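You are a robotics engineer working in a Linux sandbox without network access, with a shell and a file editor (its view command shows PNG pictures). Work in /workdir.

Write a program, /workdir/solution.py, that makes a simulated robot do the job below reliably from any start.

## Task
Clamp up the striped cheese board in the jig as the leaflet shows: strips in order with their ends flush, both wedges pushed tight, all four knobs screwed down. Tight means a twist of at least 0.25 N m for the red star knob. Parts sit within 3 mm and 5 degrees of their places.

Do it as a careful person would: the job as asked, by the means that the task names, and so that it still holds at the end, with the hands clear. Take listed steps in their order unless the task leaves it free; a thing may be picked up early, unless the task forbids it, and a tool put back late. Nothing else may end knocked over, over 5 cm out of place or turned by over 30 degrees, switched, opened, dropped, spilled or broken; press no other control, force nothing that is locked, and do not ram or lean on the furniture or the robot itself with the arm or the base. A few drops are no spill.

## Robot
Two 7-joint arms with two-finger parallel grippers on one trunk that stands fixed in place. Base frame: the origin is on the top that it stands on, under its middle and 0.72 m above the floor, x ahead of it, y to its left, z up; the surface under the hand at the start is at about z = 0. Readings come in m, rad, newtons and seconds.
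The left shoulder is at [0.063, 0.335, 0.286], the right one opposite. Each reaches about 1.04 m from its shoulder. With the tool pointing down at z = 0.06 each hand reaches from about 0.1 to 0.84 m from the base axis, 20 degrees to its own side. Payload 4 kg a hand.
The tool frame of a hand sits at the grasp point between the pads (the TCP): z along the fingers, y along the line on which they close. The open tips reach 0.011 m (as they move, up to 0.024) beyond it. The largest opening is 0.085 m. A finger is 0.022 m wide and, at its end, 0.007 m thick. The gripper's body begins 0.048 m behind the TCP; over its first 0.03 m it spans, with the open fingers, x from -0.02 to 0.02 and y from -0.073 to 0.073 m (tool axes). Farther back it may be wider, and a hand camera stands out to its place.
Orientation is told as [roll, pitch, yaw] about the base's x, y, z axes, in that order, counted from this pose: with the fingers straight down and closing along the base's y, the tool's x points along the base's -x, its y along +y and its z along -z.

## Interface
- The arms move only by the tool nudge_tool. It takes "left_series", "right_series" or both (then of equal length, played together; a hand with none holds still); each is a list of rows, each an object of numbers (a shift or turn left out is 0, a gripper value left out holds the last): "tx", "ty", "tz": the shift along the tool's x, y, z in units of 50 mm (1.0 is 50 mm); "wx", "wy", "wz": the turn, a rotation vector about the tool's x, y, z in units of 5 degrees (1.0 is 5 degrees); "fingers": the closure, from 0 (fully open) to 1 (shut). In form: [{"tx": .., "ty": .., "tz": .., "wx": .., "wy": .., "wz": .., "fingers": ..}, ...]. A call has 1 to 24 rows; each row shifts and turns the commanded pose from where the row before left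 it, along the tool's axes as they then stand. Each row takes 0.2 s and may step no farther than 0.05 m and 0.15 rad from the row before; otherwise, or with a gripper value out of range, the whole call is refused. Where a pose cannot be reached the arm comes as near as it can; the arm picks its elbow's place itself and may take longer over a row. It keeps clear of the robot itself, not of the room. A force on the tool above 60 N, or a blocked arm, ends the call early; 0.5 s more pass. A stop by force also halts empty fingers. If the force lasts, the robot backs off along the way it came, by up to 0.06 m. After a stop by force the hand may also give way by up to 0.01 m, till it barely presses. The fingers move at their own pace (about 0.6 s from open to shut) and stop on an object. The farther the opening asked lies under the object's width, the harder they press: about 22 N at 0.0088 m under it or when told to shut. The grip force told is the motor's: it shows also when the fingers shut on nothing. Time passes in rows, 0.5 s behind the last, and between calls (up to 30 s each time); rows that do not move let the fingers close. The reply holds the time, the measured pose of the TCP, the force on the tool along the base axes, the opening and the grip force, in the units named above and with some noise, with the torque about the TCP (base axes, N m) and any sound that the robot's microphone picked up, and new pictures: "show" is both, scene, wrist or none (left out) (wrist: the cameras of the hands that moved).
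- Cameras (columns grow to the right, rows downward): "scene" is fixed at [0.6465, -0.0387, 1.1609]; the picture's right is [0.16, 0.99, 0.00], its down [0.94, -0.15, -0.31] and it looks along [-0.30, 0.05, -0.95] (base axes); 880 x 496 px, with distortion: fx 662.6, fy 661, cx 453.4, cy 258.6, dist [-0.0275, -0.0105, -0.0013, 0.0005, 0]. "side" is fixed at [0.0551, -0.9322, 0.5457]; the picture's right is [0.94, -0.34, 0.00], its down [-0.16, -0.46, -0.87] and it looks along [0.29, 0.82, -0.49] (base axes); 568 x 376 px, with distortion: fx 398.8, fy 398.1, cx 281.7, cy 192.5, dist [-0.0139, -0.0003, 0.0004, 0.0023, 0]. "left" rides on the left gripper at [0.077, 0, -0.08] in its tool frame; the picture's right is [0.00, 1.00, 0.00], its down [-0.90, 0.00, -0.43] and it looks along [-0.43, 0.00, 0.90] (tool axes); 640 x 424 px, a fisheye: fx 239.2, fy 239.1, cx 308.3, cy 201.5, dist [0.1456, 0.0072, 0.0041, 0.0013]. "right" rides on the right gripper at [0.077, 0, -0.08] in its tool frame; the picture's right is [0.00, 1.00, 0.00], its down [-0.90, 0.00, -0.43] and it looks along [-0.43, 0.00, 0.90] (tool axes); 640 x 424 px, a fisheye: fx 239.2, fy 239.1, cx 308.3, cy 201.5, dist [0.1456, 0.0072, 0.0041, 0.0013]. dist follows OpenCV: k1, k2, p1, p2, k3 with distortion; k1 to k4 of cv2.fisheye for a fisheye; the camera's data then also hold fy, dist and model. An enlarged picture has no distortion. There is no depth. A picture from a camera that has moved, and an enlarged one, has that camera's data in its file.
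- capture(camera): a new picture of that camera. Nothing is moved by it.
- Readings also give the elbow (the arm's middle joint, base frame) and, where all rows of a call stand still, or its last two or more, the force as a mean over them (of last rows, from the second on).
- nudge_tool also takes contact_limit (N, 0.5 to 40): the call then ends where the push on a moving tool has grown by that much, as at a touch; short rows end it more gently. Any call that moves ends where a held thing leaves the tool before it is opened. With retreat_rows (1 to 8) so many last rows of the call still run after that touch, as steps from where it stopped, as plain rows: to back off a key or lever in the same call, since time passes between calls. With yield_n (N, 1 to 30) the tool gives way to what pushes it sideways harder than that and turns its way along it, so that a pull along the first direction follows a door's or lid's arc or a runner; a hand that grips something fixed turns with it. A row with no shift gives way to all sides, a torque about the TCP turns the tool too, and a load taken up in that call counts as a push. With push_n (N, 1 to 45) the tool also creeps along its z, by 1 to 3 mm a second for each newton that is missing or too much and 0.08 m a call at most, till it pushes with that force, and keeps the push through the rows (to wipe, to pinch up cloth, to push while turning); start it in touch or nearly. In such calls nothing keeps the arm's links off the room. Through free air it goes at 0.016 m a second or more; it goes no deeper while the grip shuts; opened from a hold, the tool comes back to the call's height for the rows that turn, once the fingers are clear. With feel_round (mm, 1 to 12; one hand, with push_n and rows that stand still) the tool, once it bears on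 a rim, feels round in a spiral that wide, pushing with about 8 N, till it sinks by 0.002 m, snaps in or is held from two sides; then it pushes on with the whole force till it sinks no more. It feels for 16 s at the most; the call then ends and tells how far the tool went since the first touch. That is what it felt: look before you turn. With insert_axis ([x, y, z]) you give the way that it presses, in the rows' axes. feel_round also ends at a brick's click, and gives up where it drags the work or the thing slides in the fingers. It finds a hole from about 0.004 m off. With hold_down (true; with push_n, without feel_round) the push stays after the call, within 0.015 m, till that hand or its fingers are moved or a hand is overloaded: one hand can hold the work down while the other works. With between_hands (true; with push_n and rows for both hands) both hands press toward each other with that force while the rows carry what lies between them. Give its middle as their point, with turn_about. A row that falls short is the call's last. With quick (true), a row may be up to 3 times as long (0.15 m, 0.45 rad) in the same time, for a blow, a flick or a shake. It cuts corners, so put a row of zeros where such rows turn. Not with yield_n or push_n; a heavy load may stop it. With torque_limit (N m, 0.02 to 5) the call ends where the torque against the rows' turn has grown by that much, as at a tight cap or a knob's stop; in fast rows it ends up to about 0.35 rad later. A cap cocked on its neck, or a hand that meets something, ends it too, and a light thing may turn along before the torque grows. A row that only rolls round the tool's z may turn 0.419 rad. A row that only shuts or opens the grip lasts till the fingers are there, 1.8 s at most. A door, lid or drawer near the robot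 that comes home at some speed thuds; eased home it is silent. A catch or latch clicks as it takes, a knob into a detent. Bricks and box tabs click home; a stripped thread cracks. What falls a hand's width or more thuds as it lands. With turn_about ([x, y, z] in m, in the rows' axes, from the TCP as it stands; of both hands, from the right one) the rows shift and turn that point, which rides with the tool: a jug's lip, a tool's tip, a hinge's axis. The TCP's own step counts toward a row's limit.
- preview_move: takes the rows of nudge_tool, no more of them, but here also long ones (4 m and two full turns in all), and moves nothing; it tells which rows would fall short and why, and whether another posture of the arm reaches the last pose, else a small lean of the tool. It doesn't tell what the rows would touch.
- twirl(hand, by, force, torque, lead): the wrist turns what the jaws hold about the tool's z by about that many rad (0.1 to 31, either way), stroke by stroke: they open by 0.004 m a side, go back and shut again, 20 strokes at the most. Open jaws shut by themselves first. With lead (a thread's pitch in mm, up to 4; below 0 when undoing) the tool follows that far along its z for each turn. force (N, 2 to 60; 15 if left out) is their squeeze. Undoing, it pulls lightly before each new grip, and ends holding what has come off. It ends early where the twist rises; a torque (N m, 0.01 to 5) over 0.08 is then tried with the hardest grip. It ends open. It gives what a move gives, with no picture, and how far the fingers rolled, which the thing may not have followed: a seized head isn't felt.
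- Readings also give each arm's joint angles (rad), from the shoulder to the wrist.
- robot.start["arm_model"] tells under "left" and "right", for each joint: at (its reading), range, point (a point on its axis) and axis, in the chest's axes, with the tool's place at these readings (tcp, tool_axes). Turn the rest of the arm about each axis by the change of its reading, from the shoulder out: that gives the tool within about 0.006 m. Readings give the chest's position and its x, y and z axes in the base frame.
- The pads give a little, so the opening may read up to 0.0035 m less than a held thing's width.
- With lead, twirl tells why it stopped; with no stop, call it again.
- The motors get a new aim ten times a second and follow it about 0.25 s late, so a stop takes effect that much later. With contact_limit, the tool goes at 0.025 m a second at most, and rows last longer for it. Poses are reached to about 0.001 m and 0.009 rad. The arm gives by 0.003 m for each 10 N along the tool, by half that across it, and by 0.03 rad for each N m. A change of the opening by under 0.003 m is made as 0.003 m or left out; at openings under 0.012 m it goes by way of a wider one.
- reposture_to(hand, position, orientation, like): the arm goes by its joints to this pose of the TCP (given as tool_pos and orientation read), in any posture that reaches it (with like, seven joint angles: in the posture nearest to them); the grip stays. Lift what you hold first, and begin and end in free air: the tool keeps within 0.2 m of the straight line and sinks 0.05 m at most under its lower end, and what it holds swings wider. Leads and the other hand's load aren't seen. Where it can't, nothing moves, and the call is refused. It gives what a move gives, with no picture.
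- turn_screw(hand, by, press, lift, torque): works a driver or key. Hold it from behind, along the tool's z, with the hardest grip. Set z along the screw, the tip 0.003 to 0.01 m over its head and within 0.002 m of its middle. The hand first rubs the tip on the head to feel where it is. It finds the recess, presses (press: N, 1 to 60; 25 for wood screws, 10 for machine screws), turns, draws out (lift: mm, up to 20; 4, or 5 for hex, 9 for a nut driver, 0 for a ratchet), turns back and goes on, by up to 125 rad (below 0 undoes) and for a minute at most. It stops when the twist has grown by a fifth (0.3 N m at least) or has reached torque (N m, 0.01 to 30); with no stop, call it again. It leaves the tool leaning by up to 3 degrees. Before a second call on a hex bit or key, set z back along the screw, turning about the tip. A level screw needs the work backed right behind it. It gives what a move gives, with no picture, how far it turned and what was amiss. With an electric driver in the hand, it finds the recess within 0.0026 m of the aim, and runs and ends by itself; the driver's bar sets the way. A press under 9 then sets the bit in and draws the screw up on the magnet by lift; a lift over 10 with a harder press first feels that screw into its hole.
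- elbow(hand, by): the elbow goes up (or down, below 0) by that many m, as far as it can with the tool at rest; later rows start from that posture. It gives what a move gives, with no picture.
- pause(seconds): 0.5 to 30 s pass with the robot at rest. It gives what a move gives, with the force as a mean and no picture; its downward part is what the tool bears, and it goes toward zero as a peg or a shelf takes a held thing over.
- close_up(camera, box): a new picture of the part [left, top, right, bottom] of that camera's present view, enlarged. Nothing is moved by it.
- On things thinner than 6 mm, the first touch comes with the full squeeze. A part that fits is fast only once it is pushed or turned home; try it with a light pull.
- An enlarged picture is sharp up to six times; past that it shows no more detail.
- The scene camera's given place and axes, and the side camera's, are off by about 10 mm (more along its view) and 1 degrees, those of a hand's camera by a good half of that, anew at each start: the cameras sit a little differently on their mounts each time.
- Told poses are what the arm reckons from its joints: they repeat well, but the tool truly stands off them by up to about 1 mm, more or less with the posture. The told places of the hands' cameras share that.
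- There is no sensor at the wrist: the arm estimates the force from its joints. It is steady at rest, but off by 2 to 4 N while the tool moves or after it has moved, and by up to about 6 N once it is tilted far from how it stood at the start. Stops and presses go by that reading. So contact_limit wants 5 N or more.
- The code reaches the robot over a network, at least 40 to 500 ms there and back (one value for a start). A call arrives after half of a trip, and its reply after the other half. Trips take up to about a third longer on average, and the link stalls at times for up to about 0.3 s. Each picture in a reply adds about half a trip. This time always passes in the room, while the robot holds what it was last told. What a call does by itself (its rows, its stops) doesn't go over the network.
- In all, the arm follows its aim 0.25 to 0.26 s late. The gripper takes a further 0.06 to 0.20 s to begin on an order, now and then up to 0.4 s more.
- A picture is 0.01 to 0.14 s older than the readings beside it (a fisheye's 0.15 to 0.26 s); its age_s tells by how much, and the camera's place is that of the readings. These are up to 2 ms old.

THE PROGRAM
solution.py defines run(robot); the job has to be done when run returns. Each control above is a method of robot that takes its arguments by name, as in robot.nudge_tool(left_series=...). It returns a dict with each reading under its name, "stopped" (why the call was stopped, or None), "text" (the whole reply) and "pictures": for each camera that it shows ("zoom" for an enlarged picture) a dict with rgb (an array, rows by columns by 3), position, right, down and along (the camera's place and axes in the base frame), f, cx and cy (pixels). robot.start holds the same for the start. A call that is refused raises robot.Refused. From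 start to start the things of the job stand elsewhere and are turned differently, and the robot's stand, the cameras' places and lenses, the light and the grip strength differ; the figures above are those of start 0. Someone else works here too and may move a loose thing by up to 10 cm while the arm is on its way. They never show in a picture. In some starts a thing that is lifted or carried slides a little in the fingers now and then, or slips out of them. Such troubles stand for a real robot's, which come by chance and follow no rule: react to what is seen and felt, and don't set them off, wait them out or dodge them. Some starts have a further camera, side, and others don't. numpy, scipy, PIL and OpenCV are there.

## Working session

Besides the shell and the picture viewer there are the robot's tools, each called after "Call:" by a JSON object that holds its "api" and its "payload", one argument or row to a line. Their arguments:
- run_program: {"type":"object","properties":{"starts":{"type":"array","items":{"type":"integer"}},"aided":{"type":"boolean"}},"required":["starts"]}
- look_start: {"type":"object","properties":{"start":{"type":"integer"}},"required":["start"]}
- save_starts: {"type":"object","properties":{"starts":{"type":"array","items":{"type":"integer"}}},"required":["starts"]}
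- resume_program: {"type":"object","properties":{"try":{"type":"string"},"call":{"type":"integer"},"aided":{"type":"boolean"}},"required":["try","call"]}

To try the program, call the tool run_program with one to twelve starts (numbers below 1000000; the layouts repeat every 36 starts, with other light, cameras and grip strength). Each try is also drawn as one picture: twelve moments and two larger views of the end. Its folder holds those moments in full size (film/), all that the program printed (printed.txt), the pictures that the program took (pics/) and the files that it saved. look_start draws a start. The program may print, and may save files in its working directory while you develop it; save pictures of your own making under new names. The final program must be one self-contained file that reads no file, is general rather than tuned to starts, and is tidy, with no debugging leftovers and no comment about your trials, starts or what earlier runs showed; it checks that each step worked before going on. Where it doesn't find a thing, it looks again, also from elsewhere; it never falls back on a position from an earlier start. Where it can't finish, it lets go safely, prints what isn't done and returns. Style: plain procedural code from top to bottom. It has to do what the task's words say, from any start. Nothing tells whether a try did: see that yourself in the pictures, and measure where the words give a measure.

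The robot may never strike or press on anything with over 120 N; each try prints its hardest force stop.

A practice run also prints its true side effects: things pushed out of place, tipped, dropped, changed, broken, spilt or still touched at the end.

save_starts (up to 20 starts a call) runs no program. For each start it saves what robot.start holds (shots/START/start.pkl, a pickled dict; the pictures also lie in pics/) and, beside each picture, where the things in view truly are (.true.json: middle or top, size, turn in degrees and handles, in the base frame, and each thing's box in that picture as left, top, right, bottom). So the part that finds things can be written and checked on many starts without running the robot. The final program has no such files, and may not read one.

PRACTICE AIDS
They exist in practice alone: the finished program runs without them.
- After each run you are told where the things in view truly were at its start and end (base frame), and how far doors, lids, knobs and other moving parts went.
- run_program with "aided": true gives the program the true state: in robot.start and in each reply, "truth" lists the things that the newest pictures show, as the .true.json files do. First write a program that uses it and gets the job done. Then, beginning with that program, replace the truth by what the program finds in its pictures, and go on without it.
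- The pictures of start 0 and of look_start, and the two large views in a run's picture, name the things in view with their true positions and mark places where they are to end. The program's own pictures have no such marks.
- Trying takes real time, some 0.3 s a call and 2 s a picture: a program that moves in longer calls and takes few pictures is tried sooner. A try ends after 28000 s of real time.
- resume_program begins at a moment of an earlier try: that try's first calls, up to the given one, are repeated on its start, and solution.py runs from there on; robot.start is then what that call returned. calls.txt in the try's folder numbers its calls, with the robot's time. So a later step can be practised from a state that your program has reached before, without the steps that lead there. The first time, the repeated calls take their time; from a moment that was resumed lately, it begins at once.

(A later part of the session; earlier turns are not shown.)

```bash
cd /workdir && cat src/j_lay.py src/m_run.py src/z_dev.py build.py
```

```text
# ---------------------------------------------------------------- the strips and the bar


def strip_home(index):
    widths = [KINDS[kind][2] for kind in ORDER]
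    return np.r_[0, FENCE - sum(widths[:index]) - widths[index] / 2, FLOOR + KINDS[ORDER[index]][3] / 2, 0, 0, 0]


def record(part, place):
    part.pose = chain(W.jig["left"], place)
    W.laid.append(part)


def seen_in_jig(part, view, spread):
    """Where a view shows a part that has been put in, in the jig's frame; None where it does not show it."""
    jig, seen = jig_in(view), new_part(part.kind, np.zeros(6))
    seen.pose, quality, _ = fit([view], halved(part_edges(seen)), chain(jig, within(part.pose, W.jig["left"])), spread)
    log('seen', part.kind, within(seen.pose, jig) * 1000, '%.2f %.2f' % (quality, top_colour(seen, [view])))  # DEV
    return within(seen.pose, jig) if quality > 0.25 and top_colour(seen, [view]) > 0.3 else None


def view_over(x, y):
    """A picture from over a point of the jig, by the hand that gets there most easily."""
    poses = [(hand, for_arm(hand, chain(chain(W.jig[hand], np.r_[x, y, 0.135, yaw, 0, 0]), np.r_[0.055, 0, 0, 0, 0, 0])))
             for hand in OTHER for yaw in (PI / 2, -PI / 2)]
    for hand, pose in sorted(poses, key=lambda way: strain(*way) + np.abs(way[1] - W.aim[way[0]]) @ [3, 3, 3, 0.1, 0, 0]):
        if travel(hand, pose, opening=0.085):
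            return snap(hand)
    raise RuntimeError("the jig is out of reach")


def give_up_on(part):
    """Count a part as loose again."""
    log('GIVE UP ON', part.kind)  # DEV
    drop_from(W.laid, part)
    W.stale = True


def put_strip(kind, home):
    """Set a strip down beside the pack, with its end at the stop where that reaches so far; gives the strip."""
    if kind == "bar":
        goal = home + [0, -0.0105, 0.0045, 0, 0, 0]
    else:
        goal = home + [-0.005 if home[1] > -0.045 else -0.003, -0.018, 0, 0, 0, 0]
    hand, pose, jig = bring(kind, goal, 0.045)
    if hand is None or not set_down(hand, pose, 0.0 if kind == "bar" else 0.006):
        return None
    if home[1] > -0.045 and not slide_held(hand, 0.011 * frame(jig)[:, 0], 5):
        return None
    part = release(hand)
    part.pose = chain(W.jig["left"], np.r_[0, goal[1], home[2:]])
    W.parts.append(part)
    move(hand, raised(W.aim[hand], 0.05))
    return part


def lies_ready(part, kind, home):
    """Whether a loose part is of this kind and stands on the jig's floor where a push brings it home."""
    off = within(part.pose, W.jig["left"]) - home
    return (part.kind == kind and not part.tilt and -0.02 < off[0] < 0.002 + 0.02 * (kind == "bar") and -0.05 < off[1] < 0.003
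            and abs(off[2]) < 0.003 and abs(wrap(off[3], PI)) < 0.15)


def lay_strip(index):
    """Put the next strip into the jig and push it up against the pack."""
    kind, home = ORDER[index], strip_home(index)
    ready = [part for part in strays() if lies_ready(part, kind, home) and not part.pushed]
    part = ready[0] if ready and len(strays()) == 1 else put_strip(kind, home)
    if part is None:
        return
    for _ in range(2):
        now = within(part.pose, W.jig["left"])
        gap = home[1] - now[1] + 0.05 * abs(wrap(now[3], PI))
        tip = np.r_[now[0], home[1] - gap - part.size[1] / 2 - 0.015, FLOOR + 0.003, PI / 2, 0, 0]
        hand, came = push(part, tip, np.array([0, gap + 0.004, 0]), 0.085, 7)
        if came is None:
            part.pushed = True
            return
        part.pose = chain(W.jig["left"], home + [now[0], 0, 0, 0, 0, 0])
        seen = seen_in_jig(part, snap(hand), [0.003, 0.0025, 0.0004, 0.01, 0.002, 0.002])
        if seen is None or abs(came - gap - 0.0037) > 0.0025:
            break
        part.pose = chain(W.jig["left"], seen)
        if abs(seen[1] - home[1]) < 0.002 and abs(wrap(seen[3], PI)) < 0.015 and make_flush(part, home, seen):
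            drop_from(W.parts, part)
            record(part, home)
            return
    log('NOT HOME', kind)  # DEV
    W.stale = True


def make_flush(part, home, seen):
    """Push a strip along where its ends stand out; False where they still do."""
    for _ in range(3):
        if seen is None or abs(seen[0]) < 0.0015:
            break
        end = np.sign(seen[0])
        part.pose = chain(W.jig["left"], home + [seen[0], 0, 0, 0, 0, 0])
        tip = np.r_[seen[0] + end * 0.096, home[1] - 0.002, 0.031, 0, 0, 0]
        free = part.kind == "bar"
        hand, came = push(part, tip, np.array([-end * (0.005 + abs(seen[0])), 0, 0]), 0.0, 6, bears=not free)
        if came is None:
            break
        part.pose = chain(W.jig["left"], home)
        seen = seen_in_jig(part, snap(hand), [0.003, 0.001, 0.0004, 0.004, 0.002, 0.002])
    return seen is not None and abs(seen[0]) < 0.0025


# ---------------------------------------------------------------- the wedges


def wedge_place(end, distance, gap=0.0):
    """A wedge that comes from one end of the jig, with its flank along the bar."""
    bar = strip_home(len(ORDER) - 1)
    return np.r_[end * distance, bar[1] - 0.009 - 0.0082 - gap, FLOOR + 0.016, TAPER if end < 0 else PI - TAPER, 0, 0]


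def drive(hand, goal):
    """Push the held wedge along the bar until the hand has truly come to the goal, against the arm's give."""
    heading = np.r_[frame(W.jig[hand])[:, 0], 0, 0, 0]
    going = move(hand, goal, step=0.002, contact_limit=15, settle=1)
    for _ in range(4):
        short = (goal - measured(hand)) @ heading
        log('drive %.1f' % (short * 1000), W.read[hand + '_contact_force'])  # DEV
        if abs(short) < 0.0003 or not going:
            break
        going = move(hand, W.aim[hand] + 0.9 * short * heading, step=0.002, contact_limit=15, settle=1)
    move(hand, W.aim[hand] + 0.6 * ((measured(hand) - W.aim[hand]) @ heading) * heading)


def insert_wedge(end):
    """Set a wedge down behind the bar and push it in between the bar and its peg."""
    hand, pose, jig = bring("wedge", wedge_place(end, 0.055, 0.002), 0.045)
    if hand is None or not set_down(hand, pose):
        return
    pose[2] = measured(hand)[2] + 0.0005
    move(hand, raised(pose, 0.001), pose + np.r_[frame(jig) @ [-end * 0.02, 0.0015, 0], 0, 0, 0], step=0.004)
    drive(hand, pose + np.r_[frame(jig) @ [-end * (0.055 - WEDGE_IN), 0.002, 0], 0, 0, 0])
    if holding(hand):
        record(release(hand, 0.008), wedge_place(end, WEDGE_IN))
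    move(hand, raised(W.aim[hand], HOVER))


def shift_wedge(part, by):
    """Take hold of a wedge that is in, and move it along the bar."""
    plan = choose([part], None, across=False)
    if plan is None:
        return
    hand, _, hold, opening = plan
    pose = for_arm(hand, chain(chain(W.jig[hand], within(part.pose, W.jig["left"])), hold))
    if travel(hand, raised(pose, HOVER), opening=opening) and move(hand, raised(pose, 0.02)) and touch_down(hand, pose):
        move(hand, opening=0.0)
        along = frame(W.jig[hand])[:, 0]
        drive(hand, W.aim[hand] + np.r_[along * (by + (measured(hand) - W.aim[hand])[:3] @ along), 0, 0, 0])
        move(hand, opening=opening)
    move(hand, raised(W.aim[hand], HOVER))


def tighten_wedges():
    """Look at the wedges and the bar, and put right what is not in its place; False where a wedge is not there."""
    bar, wedges = W.laid[11], W.laid[12:14]
    for _ in range(7):
        view = view_over(0, -0.085)
        places = [seen_in_jig(part, view, [0.003, 0.001, 0.0005, 0.02, 0.005, 0.005]) for part in wedges]
        for part, place in zip(wedges, places):
            if place is None:
                give_up_on(part)
                return False
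            part.pose = chain(W.jig["left"], wedge_place(np.sign(place[0]), abs(place[0])))
        seen = seen_in_jig(bar, view, [0.003, 0.001, 0.0004, 0.004, 0.002, 0.002])
        errors = [np.copysign(WEDGE_IN, place[0]) - place[0] for place in places]
        worst = np.argmax(np.abs(errors))
        if seen is not None and abs(seen[0]) > 0.002:
            make_flush(bar, strip_home(11), seen)
        elif abs(errors[worst]) > 0.0009:
            shift_wedge(wedges[worst], errors[worst])
        else:
            return True
    if abs(errors[worst]) > 0.002:
        raise RuntimeError("the wedges do not come tight")
    return True


# ---------------------------------------------------------------- the cauls and the knobs


def creep_to(hand, pose):
    """Come to a pose more exactly than one move does; gives what had to be added to the order."""
    extra = np.zeros(6)
    for _ in range(3):
        move(hand, pose + extra, settle=1)
        error = pose - measured(hand)
        log('creep', error * 1000)  # DEV
        if np.abs(error[:2]).max() < 0.0003 and abs(error[3]) < 0.002:
            break
        extra += error * [1, 1, 0, 1, 1, 1]
    return extra


def fit_caul(end):
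    """Lower a caul over a pair of studs."""
    home = np.r_[end * STUD_X, 0, FLOOR + 0.019 + 0.012, PI / 2, 0, 0]
    hand, pose, jig = bring("caul", home, 0.052)
    if hand is None:
        return
    pose = pose + creep_to(hand, raised(pose, 0.045))
    touch_down(hand, raised(pose, -0.004), 8)
    log('caul down', (measured(hand) - pose) * 1000, W.read[hand + '_contact_force'], W.read[hand + '_ft_torque'])  # DEV
    if measured(hand)[2] > pose[2] + 0.004 and holding(hand):
        move(hand, settle=0, push_n=8, yield_n=3)
        log('caul push', (measured(hand) - pose) * 1000, W.read[hand + '_contact_force'], W.read[hand + '_ft_torque'])  # DEV
    if not holding(hand):
        return
    part = release(hand, 0.012)
    record(part, home)
    move(hand, raised(measured(hand), HOVER), settle=1)
    seen = seen_in_jig(part, snap(hand), [0.001, 0.001, 0.004, 0.004, 0.02, 0.002])
    if seen is None:
        give_up_on(part)


def screw(hand, by, torque):
    """Turn the knob that lies between the fingers; True where it came tight."""
    start = W.aim[hand]
    stopped = call("twirl", hand=hand, by=by, force=15, torque=torque, lead=1.25)["stopped"]
    W.aim[hand] = for_arm(hand, measured(hand))
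    log('twirl', W.read['text'].splitlines()[-3:], (W.aim[hand] - start) * 1000, W.read[hand + '_joint angles'])  # DEV
    return bool(stopped) and "twist" in stopped


def fit_knob(end, side):
    """Put a knob on a stud and run it down to the caul."""
    home = np.r_[end * STUD_X, side * STUD_Y, FLOOR + 0.019 + 0.024 + 0.011, 0, 0, 0]
    hand, pose, jig = bring("knob", home, 0.03)
    if hand is None:
        return
    pose = pose + creep_to(hand, raised(pose, 0.02))
    touch_down(hand, pose, 5)
    log('knob down', (measured(hand) - pose) * 1000, W.read[hand + '_contact_force'], W.read[hand + '_ft_torque'])  # DEV
    if not holding(hand):
        return
    part = W.held[hand]
    W.held[hand] = None
    for _ in range(5):
        if screw(hand, 31, 0.4):
            break
    record(part, home)
    move(hand, raised(W.aim[hand], HOVER), settle=1)
    seen_in_jig(part, snap(hand), [0.001, 0.001, 0.003, 0.5, 0.01, 0.01])
    rest(hand)


# ---------------------------------------------------------------- the job


def begin(robot):
    W.robot, W.read = robot, robot.start
    W.aim, W.mount = {hand: np.zeros(6) for hand in OTHER}, {hand: np.zeros(6) for hand in OTHER}
    W.white, W.held = {hand: np.ones(3) for hand in OTHER}, {hand: None for hand in OTHER}
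    W.jig, W.parts, W.laid, W.failed, W.surveys, W.stale = {}, [], [], [], 0, False
    W.foreign = np.zeros((0, 3))
    for hand in ("right", "left"):
        W.aim[hand] = measured(hand)
        move(hand, np.r_[min(W.aim[hand][0], 0.42), W.aim[hand][1], max(W.aim[hand][2], 0.34), W.aim[hand][3:]], opening=0.085)
        straighten(hand)


def next_step():
    """Put in the next part that the leaflet shows."""
    if W.stale:
        survey()
    count = len(W.laid)
    if count < 12:
        lay_strip(count)
    elif count < 14:
        insert_wedge(1 if count == 13 and within(W.laid[12].pose, W.jig["left"])[0] < 0 else -1)
        if len(W.laid) == 14:
            tighten_wedges()
    elif count < 16:
        fit_caul((1, -1)[count - 14])
    else:
        fit_knob(*((1, 1), (-1, -1), (1, -1), (-1, 1))[count - 16])


def run(robot):
    try:
        if not resumed(robot):  # DEV
            begin(robot)
            first_survey()
        most, tries = 0, 0
        while len(W.laid) < LAST:
            checkpoint()  # DEV
            next_step()
            most, tries = max(most, len(W.laid)), 0 if len(W.laid) > most else tries + 1
            if tries > 6:
                raise RuntimeError("the next part could not be put in")
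        checkpoint()  # DEV
    except (RuntimeError, robot.Refused) as reason:
        print("Stopped:", reason)
    for hand in OTHER:
        rest(hand)
    print(len(W.laid), 'parts', W.surveys, 'surveys')


import pickle, time, traceback, os, glob
np.set_printoptions(precision=3, suppress=True, linewidth=220)
DEV = SimpleNamespace(calls=0, pics=[], t0=time.time(), last=-1, file=None)


def log(*words):
    if DEV.file is None:
        DEV.file = open("log.txt", "w")
    words = [np.round(w, 1) if isinstance(w, np.ndarray) and w.dtype.kind == 'f' and np.abs(w).max() > 7 else w for w in words]
    print("%d %.0fs" % (DEV.calls, W.read["time_s"]), *words, file=DEV.file, flush=True)


def note(name, arguments):
    DEV.calls += 1
    why = W.read["stopped"]
    extra = [line for line in W.read["text"].splitlines() if line.startswith(("sound", "heard", "microphone"))]
    if (why and "as was asked" not in why and "twist" not in why) or extra:
        log("STOP", name, why, extra)


def keep(hand, picture, box):
    DEV.calls += 1
    import inspect
    tag = inspect.stack()[2].function
    held = W.held[hand]
    DEV.pics.append(dict(tag="%d %s" % (DEV.calls, tag), hand=hand, pose=measured(hand), width=opening_of(hand), q=W.read[hand + "_joint angles"],
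                         grip=held and (held.kind, held.grip.copy(), held.tilt), laid=len(W.laid),
                         pic={**picture, "rgb": cv2.imencode(".jpg", picture["rgb"], [1, 97, cv2.IMWRITE_JPEG_SAMPLING_FACTOR, cv2.IMWRITE_JPEG_SAMPLING_FACTOR_444])[1]}))


def checkpoint():
    if DEV.calls != DEV.last:
        DEV.last = DEV.calls
        log("== CHECKPOINT", len(W.laid), "real %.0f" % (time.time() - DEV.t0), np.round([W.read[h + "_joint angles"][2] for h in OTHER], 2))
        pickle.dump({k: v for k, v in vars(W).items() if k not in ("robot", "read")}, open("state_%d.pkl" % DEV.calls, "wb"))
        pickle.dump(DEV.pics, open("d.pkl", "wb"))


def resumed(robot):
    if robot.start["time_s"] < 1:
        return False
    def off(f):
        aim = pickle.load(open(f, "rb"))["aim"]
        stamp = [l for l in open(os.path.dirname(f) + "/log.txt") if l.startswith(f.split("_")[-1][:-4] + " ") and "CHECKPOINT" in l][0]
        return abs(float(stamp.split()[1][:-1]) - robot.start["time_s"]) + 1000 * sum(np.abs(aim[h][:3] - robot.start[h + "_tool_pos"]).sum() for h in OTHER)
    file = min(RESUME, key=off)
    print("resumed", file[13:], "%.1f" % off(file))
    vars(W).update(pickle.load(open(file, "rb")))
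    W.robot, W.read = robot, robot.start
    vars(W).setdefault("foreign", np.zeros((0, 3)))
    for part in W.parts + W.laid:
        if not hasattr(part, "tilt"): part.tilt = PI / 2 * part.on_side
    DEV.calls = int(file.split("_")[-1][:-4])
    return True


plain_run = run


def run(robot):
    try:
        plain_run(robot)
    except Exception:
        log(traceback.format_exc())
        print(traceback.format_exc()[-600:])
    pickle.dump(DEV.pics, open("d.pkl", "wb"))
    print("time %.0f real %.0f" % (W.read["time_s"], time.time() - DEV.t0))
"""build.py [LAST] [RESUME state file]: the practice build; build.py final: the clean one."""
import sys,glob,re
src=''.join(open(f).read() for f in sorted(glob.glob('/workdir/src/[a-w]_*.py')))
if sys.argv[1:2]==['final']:
    out=[];dedent=None
    for l in src.split('\n'):
        if dedent is not None:
            if l.startswith(' '*(dedent+4)): out.append(l[4:]);continue
            dedent=None
        if l.endswith('# DEV'):
            if 'resumed(robot)' in l: dedent=len(l)-len(l.lstrip())
            continue
        out.append(l)
    src=re.sub(r'\n{4,}','\n\n\n','\n'.join(out)).replace('LAST','20')
else:
    src+=open('/workdir/src/z_dev.py').read()+'\nLAST=%s\nRESUME=%r\n'%((sys.argv[1:2] or [20])[0],['/workdir/'+f for f in sys.argv[2:]])
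open('/workdir/solution.py','w').write(src);compile(src,'s','exec');print(len(src.splitlines()),'lines')
```

```bash
cd /workdir && cat src/i_grasp.py
```

```text
# ---------------------------------------------------------------- choosing a hold


def level(part):
    """A part's pose as the closing jaws will set it."""
    return np.r_[part.pose[:5], 0]


def turns(part):
    """The turns about the upright that leave a part the same."""
    count = {"wedge": 1, "knob": 5}.get(part.kind, 2)
    return [np.r_[0, 0, 0, 2 * PI * k / count, 0, 0] for k in range(count)]


def grip_width(part, hold):
    """What the jaws span with this hold."""
    if part.kind == "wedge" and abs(np.sin(hold[3])) > 0.7:
        return part.size[0]
    if part.kind == "knob" and 0 < part.tilt < PI and abs(np.sin(hold[3])) < 0.7:
        return 0.022 if part.tilt == PI / 2 else 0.031
    return 0.0185 if part.kind == "wedge" and not part.tilt else part.size[1]


def lies_over(part):
    return bool(part.tilt) and part.size[0] < 0.1


def righted(part, hold):
    """How one hand can tip up a short part that lies over: by how much it falls short, how the part then lies, and the hold there."""
    after = new_part(part.kind, part.pose, PI / 2 if part.tilt == PI else 0.0)
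    yaws = (PI / 2, -PI / 2) if part.tilt == PI else (hold[3], hold[3] + PI) if part.kind == "wedge" else (hold[3],)
    for short, yaw in product((0.0, 0.1, 0.2), yaws):
        tipped = chain(np.r_[0, 0, 0, 0, 0, after.tilt + short - part.tilt], chain(np.r_[0, 0, 0, yaw - hold[3], 0, 0], hold))
        if (abs(np.sin(yaw)) > 0.9 and -0.55 < tipped[4] < 1.05 and abs(tipped[5]) < 0.1
                and clearance(raised(tipped, after.size[2] / 2), hand_boxes(grip_width(part, hold)), np.zeros((0, 3))) > 0.002):
            return short, after.tilt, tipped
    return None


def tipping_holds(part):
    """Holds on a short part that lies over, with their costs; the cheap ones allow the hand to tip it up."""
    middle = turn([part.tilt, 0, 0]) @ [0, 0, 0.005] if part.kind == "knob" else np.array([0, 0, -0.001])
    yaws = np.arange(0, 2 * PI - 0.1, PI / 4 if part.tilt == PI else PI / 2)
    ways = []
    for yaw, pitch, aside in product(yaws, (0, 0.15, -0.15, 0.3, -0.3, 0.45, -0.45, 0.6, 0.75, 0.9), (0, -0.003, 0.003)):
        width = grip_width(part, np.r_[0, 0, 0, yaw])
        room = middle[2] + part.size[2] / 2 - 0.003 - 0.011 * abs(np.sin(pitch)) - aside * np.sin(pitch)
        beyond = min(0.009, room / np.cos(pitch))
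        hold = chain(np.r_[middle * [1, abs(np.sin(yaw)), 1], yaw, pitch, 0], np.r_[aside, 0, tip_length(width) - beyond, 0, 0, 0])
        way = righted(part, hold)
        if beyond > -0.003 and (way or not aside):
            ways.append((200 * (0.009 - beyond) + (abs(pitch) + 2 * way[0] if way else 3 + 6 * abs(pitch)), hold))
    return ways


def plain_holds(part):
    """Holds from above, with their costs."""
    offsets = {"knob": [0], "wedge": [0], "caul": [-0.04, -0.055, -0.07, -0.09]}.get(
        part.kind, [0, -0.015, 0.015, -0.03, 0.03, -0.045, 0.045, -0.058, 0.058, -0.07, 0.07])
    yaws = np.arange(0, 2 * PI - 0.1, {"knob": PI / 5, "wedge": PI / 2}.get(part.kind, PI))
    deepest = min({"knob": 0.0145, "caul": 0.014, "bar": 0.009, "wedge": 0.009}.get(part.kind, 0.0112), part.size[2] - 0.005)
    ways = []
    for offset, yaw, pitch, depth in product(offsets, yaws, (0, 0.15, -0.15, 0.3, -0.3, 0.45, -0.45, 0.6), (deepest, 0.006)):
        spin = np.r_[0, 0, 0, yaw, 0, 0]
        length = tip_length(grip_width(part, spin))
        above = part.size[2] / 2 - depth + length * np.cos(pitch) + 0.011 * abs(np.sin(pitch))
        cost = 25 * abs(offset - offsets[0]) + 0.5 * (offset < -0.02) + 6 * abs(pitch) + 500 * (deepest - depth)
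        ways.append((cost, chain(spin, np.r_[offset + length * np.sin(pitch), 0, above, 0, pitch, 0])))
    return ways


def holds(part):
    """Ways to take a part, the best first: a cost, the hand's pose in the part's frame, and the opening."""
    ways = [(cost + 50 * (0.016 - spare), hold, grip_width(part, hold) + spare)
            for cost, hold in (tipping_holds if lies_over(part) else plain_holds)(part) for spare in (0.016, 0.011, 0.007, 0.004)]
    return sorted(ways, key=lambda way: way[0])


def room_for(hand, pose, opening, points):
    """What it costs the hand to come down to a pose and go up again: endless where it cannot."""
    cost = max(strain(hand, pose), strain(hand, raised(pose, HOVER)))
    if cost == np.inf:
        return cost
    tipped = np.abs(pose[4:]).max()
    boxes, points = hand_boxes(opening), near(points, pose, 0.14 + 0.3 * tipped)
    gap = 0.006
    for by in (0, 0.02, 0.045) if tipped > 0.1 else (0,):
        gap = min(gap, clearance(raised(pose, by), boxes, points))
        if gap < 0.0007:
            return np.inf
    if clearance(raised(pose, HOVER), boxes, points) < 0.008:
        return np.inf
    failures = sum(arm in (hand, None) and np.all(np.abs(wrap(pose - other)) < [0.012, 0.012, 0.02, 0.2, 0.1, 0.1]) for arm, other in W.failed)
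    return cost + 1.5e5 * (0.006 - gap) ** 2 + 3 * failures


def landing(hand, part, hold, goal, points):
    """The cost of setting a part down at a goal in the jig with this hold, and the part's best pose there."""
    if (part.kind == "knob" and abs(hold[4]) > 0.08) or grip_width(part, hold) > 0.04:
        return np.inf, None
    ways = []
    for place in (chain(goal, spin) for spin in turns(part)):
        pose = for_arm(hand, chain(chain(W.jig["left"], place), hold))
        twist = abs(pose[3] + PI - bearing(hand, pose))
        ways.append((room_for(hand, pose, grip_width(part, hold) + 0.004, points) + 0.15 * twist, place))
    return min(ways, key=lambda way: way[0])


def choose(parts, goal, best=np.inf, across=True):
    """The easiest way under a cost, or None, to take one of the parts so that it can go to the goal, if one is given."""
    points, plan, landings = obstacles(), None, {hand: {} for hand in OTHER}
    at_jig = near(points, W.jig["left"], 0.42)
    for part in parts:
        around = near(points, part.pose, 0.42)
        for (cost, hold, opening), hand in product(holds(part), OTHER):
            total = cost + np.linalg.norm(part.pose[:2] - SHOULDER[hand][:2]) + 3 * bool(part.tilt)
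            key, known = tuple(hold.round(3)), landings[hand]
            if (not across and abs(np.sin(hold[3])) > 0.7) or total + known.get(key, min([1.5, *known.values()]) if known else 0) >= best - 0.3:
                continue
            total += room_for(hand, for_arm(hand, chain(level(part), hold)), opening, around)
            if total < best and goal is not None:
                if key not in known:
                    known[key] = landing(hand, part, hold, goal, at_jig)[0]
                total += known[key]
            if total < best:
                best, plan = total, (hand, part, hold, opening)
    if plan: log('plan', plan[0], plan[1].kind, plan[1].pose, 'hold', plan[2], plan[3], 'cost %.2f' % best, goal is not None)  # DEV
    return plan


# ---------------------------------------------------------------- taking and letting go


def drop_from(things, part):
    things[:] = [other for other in things if other is not part]


def look_at(part, view):
    """Renew a loose part's pose from a close view; False where it is not there."""
    seen = refine(part.kind, level(part), part.pose[2] - part.size[2] / 2, [view], part.tilt)
    log('look', part.kind, (seen.pose - part.pose) * 1000, seen.tilt, '%.2f' % seen.score)  # DEV
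    if seen.score < 0.33:
        return False
    if part.kind != "caul" and not part.felt:
        lay(part, seen.tilt)
    part.pose = seen.pose
    part.pose = settled(part)
    if not (part.kind == "knob" and part.tilt):
        part.pose = fit([view], part_edges(part), part.pose, [0.0015, 0.0015, 1e-5, 0.02, 1e-5, 1e-5])[0]
    log('settled', (part.pose - seen.pose) * 1000, part.pose * 1000)  # DEV
    return True


def holding(hand):
    """Whether the hand still has its part; forgets the part where it has not."""
    part = W.held[hand]
    if part and opening_of(hand) < min(part.size[1], 0.012) - 0.004:
        log('LOST', part.kind, measured(hand))  # DEV
        W.held[hand], W.stale = None, True
    return W.held[hand] is not None


def release(hand, spare=0.005):
    part = W.held[hand]
    part.pose = chain(measured(hand), part.grip)
    move(hand, opening=opening_of(hand) + spare)
    W.held[hand] = None
    return part


def touch_down(hand, pose, limit=6):
    """Lower the hand to a pose, slowly for the last part; False where it met something on the way."""
    return move(hand, pose, step=0.004, contact_limit=limit)


def pick(hand, part, hold, opening):
    """Look at a part from above, take it and lift it."""
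    pose = for_arm(hand, chain(level(part), hold))
    if not travel(hand, raised(pose, HOVER), opening=opening):
        W.failed.append((hand, pose))
        rest(hand)
        return False
    tilt = part.tilt
    if not look_at(part, snap(hand)):
        W.stale = True
        return False
    planned, pose = pose, wound(chain(level(part), hold), pose[3])
    if (part.tilt != tilt or np.abs(pose - planned)[:3].max() > 0.012 or abs(pose[3] - planned[3]) > 0.3
            or room_for(hand, pose, opening, obstacles()) == np.inf):
        return False
    if not (move(hand, raised(pose, 0.034 if lies_over(part) else 0.022)) and touch_down(hand, pose)):
        log('BLOCKED', measured(hand) - pose)  # DEV
        move(hand, raised(W.aim[hand], HOVER))
        W.failed.append((None, pose))
        return False
    move(hand, opening=0.0)
    width = opening_of(hand)
    log('grip', part.kind, '%.1f' % (width * 1000), 'for %.1f' % (grip_width(part, hold) * 1000), W.read[hand + '_gripper_force'], (measured(hand) - pose) * 1000)  # DEV
    if abs(width + 0.0003 - grip_width(part, hold)) > (0.004 if part.kind in ("wedge", "knob") else 0.0016):
        move(hand, opening=opening)
        move(hand, raised(pose, HOVER))
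        if abs(width + 0.0003 - part.size[2]) < 0.0016 and part.size[0] > 0.1:
            lay(part, PI / 2 - part.tilt)
            part.felt = True
        else:
            W.stale = True
        return False
    drop_from(W.parts, part)
    W.held[hand], part.grip = part, undo(hold)
    move(hand, raised(pose, HOVER), step=0.02)
    return holding(hand)


def slid_along(part, view):
    """How far a long part has slid along its length: where its top face ends, or where a caul's hole does."""
    mark = STUD_Y + 0.0048 if part.kind == "caul" else part.size[0] / 2
    end = -np.sign(frame(part.grip)[0, 0])
    ahead = placed(part.grip, [end * mark, 0, 0])[0]
    if ahead > -0.064 and part.kind != "caul":
        return 0.0
    if ahead < -0.104 and part.kind != "caul":
        end = -end
    steps = np.arange(-0.04 if part.kind == "caul" else -0.024, 0.016, 0.0002)
    line = placed(part.grip, [[[end * (mark + step), aside, part.size[2] / 2] for step in steps] for aside in (-0.002, -0.001, 0, 0.001, 0.002)])
    tones = sample(view.tones, np.clip(project(view, line), 0, len(view.tones) - 1)).mean(0)
    contrast = np.linalg.norm(tones[6:] - tones[:-6], axis=1)
    if part.kind == "caul":
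        odd = np.linalg.norm(tones - np.median(tones[:40], 0), axis=1)
        first = 66 + np.argmax([odd[i - 15:i].mean() - odd[i:i + 25].mean() - odd[i - 70:i - 55].mean() for i in range(70, len(odd) - 15)]) - 3
    else:
        first = np.argmax(contrast > max(0.1, 0.35 * contrast.max()))
    log('slid', (steps[3 + first + np.argmax(contrast[first:first + 8])] * 1000).round(1), contrast.max(), contrast[:max(first - 5, 1)].max())  # DEV
    return end * steps[3 + first + np.argmax(contrast[first:first + 8])] if contrast.max() > 0.1 else 0.0


def look_in_hand(hand):
    """Measure how the part sits in the fingers; gives the view, or None where the part is not to be made out."""
    part, view, pose = W.held[hand], snap(hand, WIDE), measured(hand)
    own = SimpleNamespace(**vars(view))
    own.place, own.axes, own.known = (view.place - pose[:3]) @ frame(pose), frame(pose).T @ view.axes, (None, None)
    guess, spread = part.grip, [0.003, 0.0015, 0.0006, 0.07 if part.kind == "wedge" else 0.15, 0.01, 0.005]
    if part.size[0] > 0.1:
        guess, spread = chain(guess, np.r_[slid_along(part, own), 0, 0, 0, 0, 0]), [0.0003, 0.0015, 0.0006, 0.006, 0.008, 0.005]
    pieces = halved(part_edges(part))
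    grip, quality, _ = fit([own], pieces, guess, spread)
    loose, better, _ = fit([own], pieces, guess, np.maximum(spread, [0, 0, 0.003, 0, 0.06, 0]))
    log('in hand', part.kind, (grip - part.grip) * 1000, '%.2f' % quality, (loose - part.grip) * 1000, '%.2f' % better)  # DEV
    if max(quality, better) < 0.33:
        return None
    part.grip = grip if quality > better - 0.15 else loose
    return view


def free_spot(hand):
    """A hand pose that puts the held part on bare mat, where the left hand can take it with ease."""
    part, points = W.held[hand], np.r_[obstacles(), W.clutter]
    jig, tall, ways = W.jig["left"], points[points[:, 2] > 0.09], []
    for x, y, yaw in product(np.arange(0.17, 0.58, 0.02), jig[1] + np.arange(-0.46, 0.42, 0.02), np.arange(0, 2 * PI, PI / 4)):
        spot = np.r_[x, y, part.size[2] / 2, yaw, 0, 0]
        pose = for_arm(hand, chain(spot, undo(part.grip)))
        ease = abs(np.linalg.norm(spot[:2] - SHOULDER["left"][:2]) - 0.42)
        ways.append((strain(hand, pose) + 10 * max(0, ease - 0.12) + np.linalg.norm(pose[:2] - W.aim[hand][:2]), spot, pose))
    for cost, spot, pose in sorted(ways, key=lambda way: way[0]):
        ends = placed(spot, np.array([[-0.5], [0.5]]) * [part.size[0], 0, 0])
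        if (cost < np.inf and ends[:, 0].min() > 0.11 and not len(near(tall, spot, 0.09))
                and box_gap(spot, part.size + [0.016, 0.036, 0.2], near(points, spot, 0.2)).min(initial=1) > 0
                and room_for(hand, pose, opening_of(hand) + 0.016, points) < 2):
            return pose
    return None


def set_aside(hand):
    """Put the held part down on the mat."""
    for _ in range(4):
        pose = free_spot(hand) if holding(hand) else None
        if pose is None:
            break
        log('aside', hand, pose)  # DEV
        if travel(hand, raised(pose, HOVER)) and move(hand, raised(pose, 0.025)):
            touch_down(hand, raised(pose, -0.006))
            if holding(hand) and measured(hand)[2] < pose[2] + 0.008:
                W.parts.append(release(hand, 0.01))
                W.parts[-1].pose[4:] = 0
        if holding(hand):
            W.clutter = np.r_[W.clutter, pose[None, :3] * [1, 1, 0]]
        move(hand, np.r_[W.aim[hand][:2], max(W.aim[hand][2], pose[2] + HOVER), W.aim[hand][3:]])
    if holding(hand):
        raise RuntimeError("there is no free place on the bench")


def hand_over(giver):
    """Pass a part that was taken on its side to the other hand, which takes it upright."""
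    taker, part = OTHER[giver], W.held[giver]
    meeting = np.r_[0.4, 0, 0.2, 0, 0, -SIDE[giver] * PI / 4]
    give = min((for_arm(giver, chain(chain(meeting, spin), undo(part.grip))) for spin in turns(part)), key=lambda pose: strain(giver, pose))
    if not (travel(giver, raised(give * [1, 1, 1, 1, 0, 0], 0)) and move(giver, give, settle=1) and look_in_hand(giver)):
        return giver
    middle = chain(measured(giver), part.grip)[:3]
    upright, size = np.r_[middle, 0, 0, SIDE[giver] * PI / 4], part.size[[0, 2, 1]]
    along = give[0] - middle[0]
    offset = along - np.copysign(max(0.055, abs(along)), along)
    take = min((for_arm(taker, chain(upright, np.r_[offset, 0, size[2] / 2 - 0.011 + tip_length(size[1]), yaw, 0, 0])) for yaw in (0, PI)),
               key=lambda pose: strain(taker, pose))
    back = wound(chain(take, np.r_[0, 0, 0.07, 0, 0, 0]), take[3])
    if move(taker, back, opening=size[1] + 0.018) and touch_down(taker, take) and holding(giver):
        move(taker, opening=0.0)
        log('taken', opening_of(taker), W.read[taker + '_contact_force'])  # DEV
        if abs(opening_of(taker) - size[1]) < 0.003:
            release(giver, 0.02)
            lay(part, 0.0)
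            part.grip = within(upright, take)
            W.held[taker], giver, taker = part, taker, giver
        else:
            move(taker, opening=size[1] + 0.018)
    move(taker, wound(chain(W.aim[taker], np.r_[0, 0, 0.08, 0, 0, 0]), W.aim[taker][3]))
    rest(taker)
    move(giver, W.aim[giver] * [1, 1, 1, 1, 0, 0])
    return giver


# ---------------------------------------------------------------- pushing with the fingertips


def plan_push(part, tip, way, opening, tilt=(0, 0)):
    """The cost, the hand and its first pose for a push along a way from a place of the tips, all in the jig's frame."""
    jig, best = W.jig["left"], (np.inf, None, None)
    everything, others = (near(points, chain(jig, tip), 0.4) for points in (obstacles(), obstacles(part)))
    leans = [(0, 0)] + [(a * np.cos(b), a * np.sin(b)) for a in (0.12, 0.24, 0.36) for b in np.arange(8) * PI / 4]
    for lean, hand, flip in product(leans, OTHER, (0, PI)):
        upright = tip + [0, 0, tip_length(opening) + (0.011 + opening / 2) * np.hypot(*lean), flip, 0, 0]
        start = leaned(upright, tip[:3], np.add(lean, tilt))
        first, last = (for_arm(hand, chain(jig, start + np.r_[share * way, 0, 0, 0])) for share in (0, 1))
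        cost = 12 * np.hypot(*lean) + 0.3 * abs(first[3] - W.aim[hand][3]) + 2 * np.linalg.norm(first[:3] - W.aim[hand][:3])
        if cost < best[0] - 0.5:
            cost += max(room_for(hand, first, opening, everything), room_for(hand, last, opening, others),
                        room_for(hand, (first + last) / 2, opening, others))
            best = min(best, (cost, hand, start), key=lambda plan: plan[0])
    return best


def push(part, tip, way, opening, limit, tilt=(0, 0), bears=True):
    """Push a part along a way, and on until it bears with the limit; gives the hand and how far the tips came."""
    cost, hand, start = plan_push(part, tip, way, opening, tilt)
    log('push', hand, start, 'cost %.2f' % cost)  # DEV
    if hand is None:
        return None, None
    first = for_arm(hand, chain(W.jig[hand], start))
    length = np.linalg.norm(way)
    heading = np.r_[frame(W.jig[hand]) @ way / length, 0, 0, 0]
    came = None
    if travel(hand, raised(first, 0.06), opening=opening) and move(hand, raised(first, 0.028)) and touch_down(hand, first):
        move(hand, first + (length + bears * (0.003 + GIVE * limit)) * heading, step=0.003, contact_limit=limit)
        came = (measured(hand) - first) @ heading
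        log('pushed %.1f of %.1f' % (came * 1000, length * 1000), W.read[hand + '_contact_force'], bool(W.read['stopped']))  # DEV
        move(hand, first + max(came - 0.006, 0) * heading, settle=1)
    else:
        W.failed.append((hand, first))
    move(hand, raised(W.aim[hand], HOVER + 0.02), settle=1)
    return hand, came


def slide_out(part):
    """Slide a part that the fingers cannot get at along its length, to where they can."""
    jig, home, others = W.jig["left"], part.pose, obstacles(part)
    others = others[others[:, 2] > home[2] - part.size[2] / 2 + 0.004]
    for distance, end in product((0.03, 0.05, 0.07, 0.09), (-1, 1)):
        swept = chain(home, np.r_[end * (distance / 2 + 0.005), 0, 0, 0, 0, 0])
        part.pose = chain(home, np.r_[end * distance, 0, 0, 0, 0, 0])
        good = box_gap(swept, part.size + [distance, -0.003, 0.1], others).min() > 0 and choose([part], None, 4 + 3 * bool(part.tilt))
        goal, part.pose = part.pose, home
        if not good:
            continue
        floor = max(0.008, home[2] - part.size[2] / 2 + 0.003)
        tips = [within(chain(home * [1, 1, 0, 1, 0, 0], np.r_[-end * (part.size[0] / 2 + 0.018), aside, floor, yaw, 0, 0]), jig)
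                for aside in (0, -0.003, 0.003, -0.006, 0.006) for yaw in (0, PI / 2)]
        way = (goal[:3] - home[:3]) @ frame(jig) * [1, 1, 0] * (1 + 0.009 / distance)
        cost, tip = min(((plan_push(part, tip, way, 0.0)[0], tip) for tip in tips), key=lambda item: item[0])
        if cost < np.inf:
            if push(part, tip, way, 0.0, 8, bears=False)[1] is None:
                return False
            part.pose = goal
            return True
    return False


def strays():
    """The loose parts that lie in or on the jig."""
    return [part for part in W.parts if box_gap(W.jig["left"], [0.2, 0.305, 1], part_points(part)).min() < 0 and part.pose[2] > 0.017]


def fetch(kind, goal):
    """Try to get a part of this kind into a hand that can put it at the goal; what lies on the jig goes first."""
    parts = strays() or [part for part in W.parts if part.kind == kind]
    upright = [part for part in parts if part.kind == kind and not part.tilt]
    plan = choose(upright, goal, 7) or choose(parts, None, 6)
    if plan is None and any(slide_out(part) for part in parts if not lies_over(part)):
        return None
    plan = plan or choose(upright, goal) or choose(parts, None)
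    if plan is None:
        W.stale = True
    if plan is None or not pick(*plan):
        return None
    hand, part, hold, _ = plan
    if lies_over(part):
        if way := righted(part, hold):
            lay(part, way[1])
            part.grip = undo(way[2])
        set_aside(hand)
        W.stale = True
        return None
    if part.tilt:
        hand = hand_over(hand)
    if (holding(hand) and part.kind == kind and not part.tilt and not strays()
            and landing(hand, part, undo(part.grip), goal, obstacles())[0] < np.inf):
        return hand
    set_aside(hand)
    return None


def bring(kind, goal, height):
    """Try to fetch a part and hold it this high over its goal; gives the hand, its pose for the goal, and the jig as seen there."""
    hand = fetch(kind, goal)
    if hand is None:
        return None, None, None
    part = W.held[hand]
    place = landing(hand, part, undo(part.grip), goal, obstacles())[1]
    pose = for_arm(hand, chain(chain(W.jig[hand], place), undo(part.grip)))
    arrived = travel(hand, raised(pose, height))
    view = look_in_hand(hand) if holding(hand) and arrived else None
    if view and landing(hand, part, undo(part.grip), goal, obstacles())[0] < np.inf:
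        jig = jig_in(view)
        return hand, wound(chain(chain(jig, place), undo(part.grip)), pose[3]), jig
    if holding(hand):
        W.failed.append((hand, pose))
    set_aside(hand)
    return None, None, None


def set_down(hand, pose, beyond=0.006):
    """Lower the held part until it rests at its pose in the jig; False where it is lost or something is in its way."""
    move(hand, raised(pose, 0.02))
    for limit in (6, 12):
        if holding(hand) and measured(hand)[2] > pose[2] + 0.003:
            touch_down(hand, raised(pose, -beyond), limit)
            log('down', (measured(hand) - pose) * 1000, W.read[hand + '_contact_force'])  # DEV
    if holding(hand) and measured(hand)[2] < pose[2] + 0.0045:
        return True
    move(hand, raised(pose, HOVER))
    set_aside(hand)
    W.stale = True
    return False


def slide_held(hand, way, limit):
    """Slide the held part, just off the floor, along a way until it bears, and let it rest there."""
    start = np.r_[W.aim[hand][:2], measured(hand)[2] + 0.002, W.aim[hand][3:]]
    heading = np.r_[way / np.linalg.norm(way), 0, 0, 0]
    move(hand, start)
    move(hand, start + np.r_[way, 0, 0, 0], step=0.002, contact_limit=limit)
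    came = (measured(hand) - start) @ heading
    log('slid %.1f' % (came * 1000), W.read[hand + '_contact_force'], bool(W.read['stopped']))  # DEV
    move(hand, raised(start + came * heading, -0.0012))
    return holding(hand)


def jig_in(view):
    """The jig's pose as one close view shows it, which takes out what is left of the camera's error."""
    known = W.jig[view.hand]
    pose, quality, _ = fit([view], jig_edges(), known, [0.0012, 0.0012, 0.0004, 0.002, 0.0005, 0.0005])
    log('jig in view', (pose - known) * 1000, '%.2f' % quality)  # DEV
    return np.r_[pose[:2], 0, pose[3], 0, 0] if quality > 0.3 else known
```

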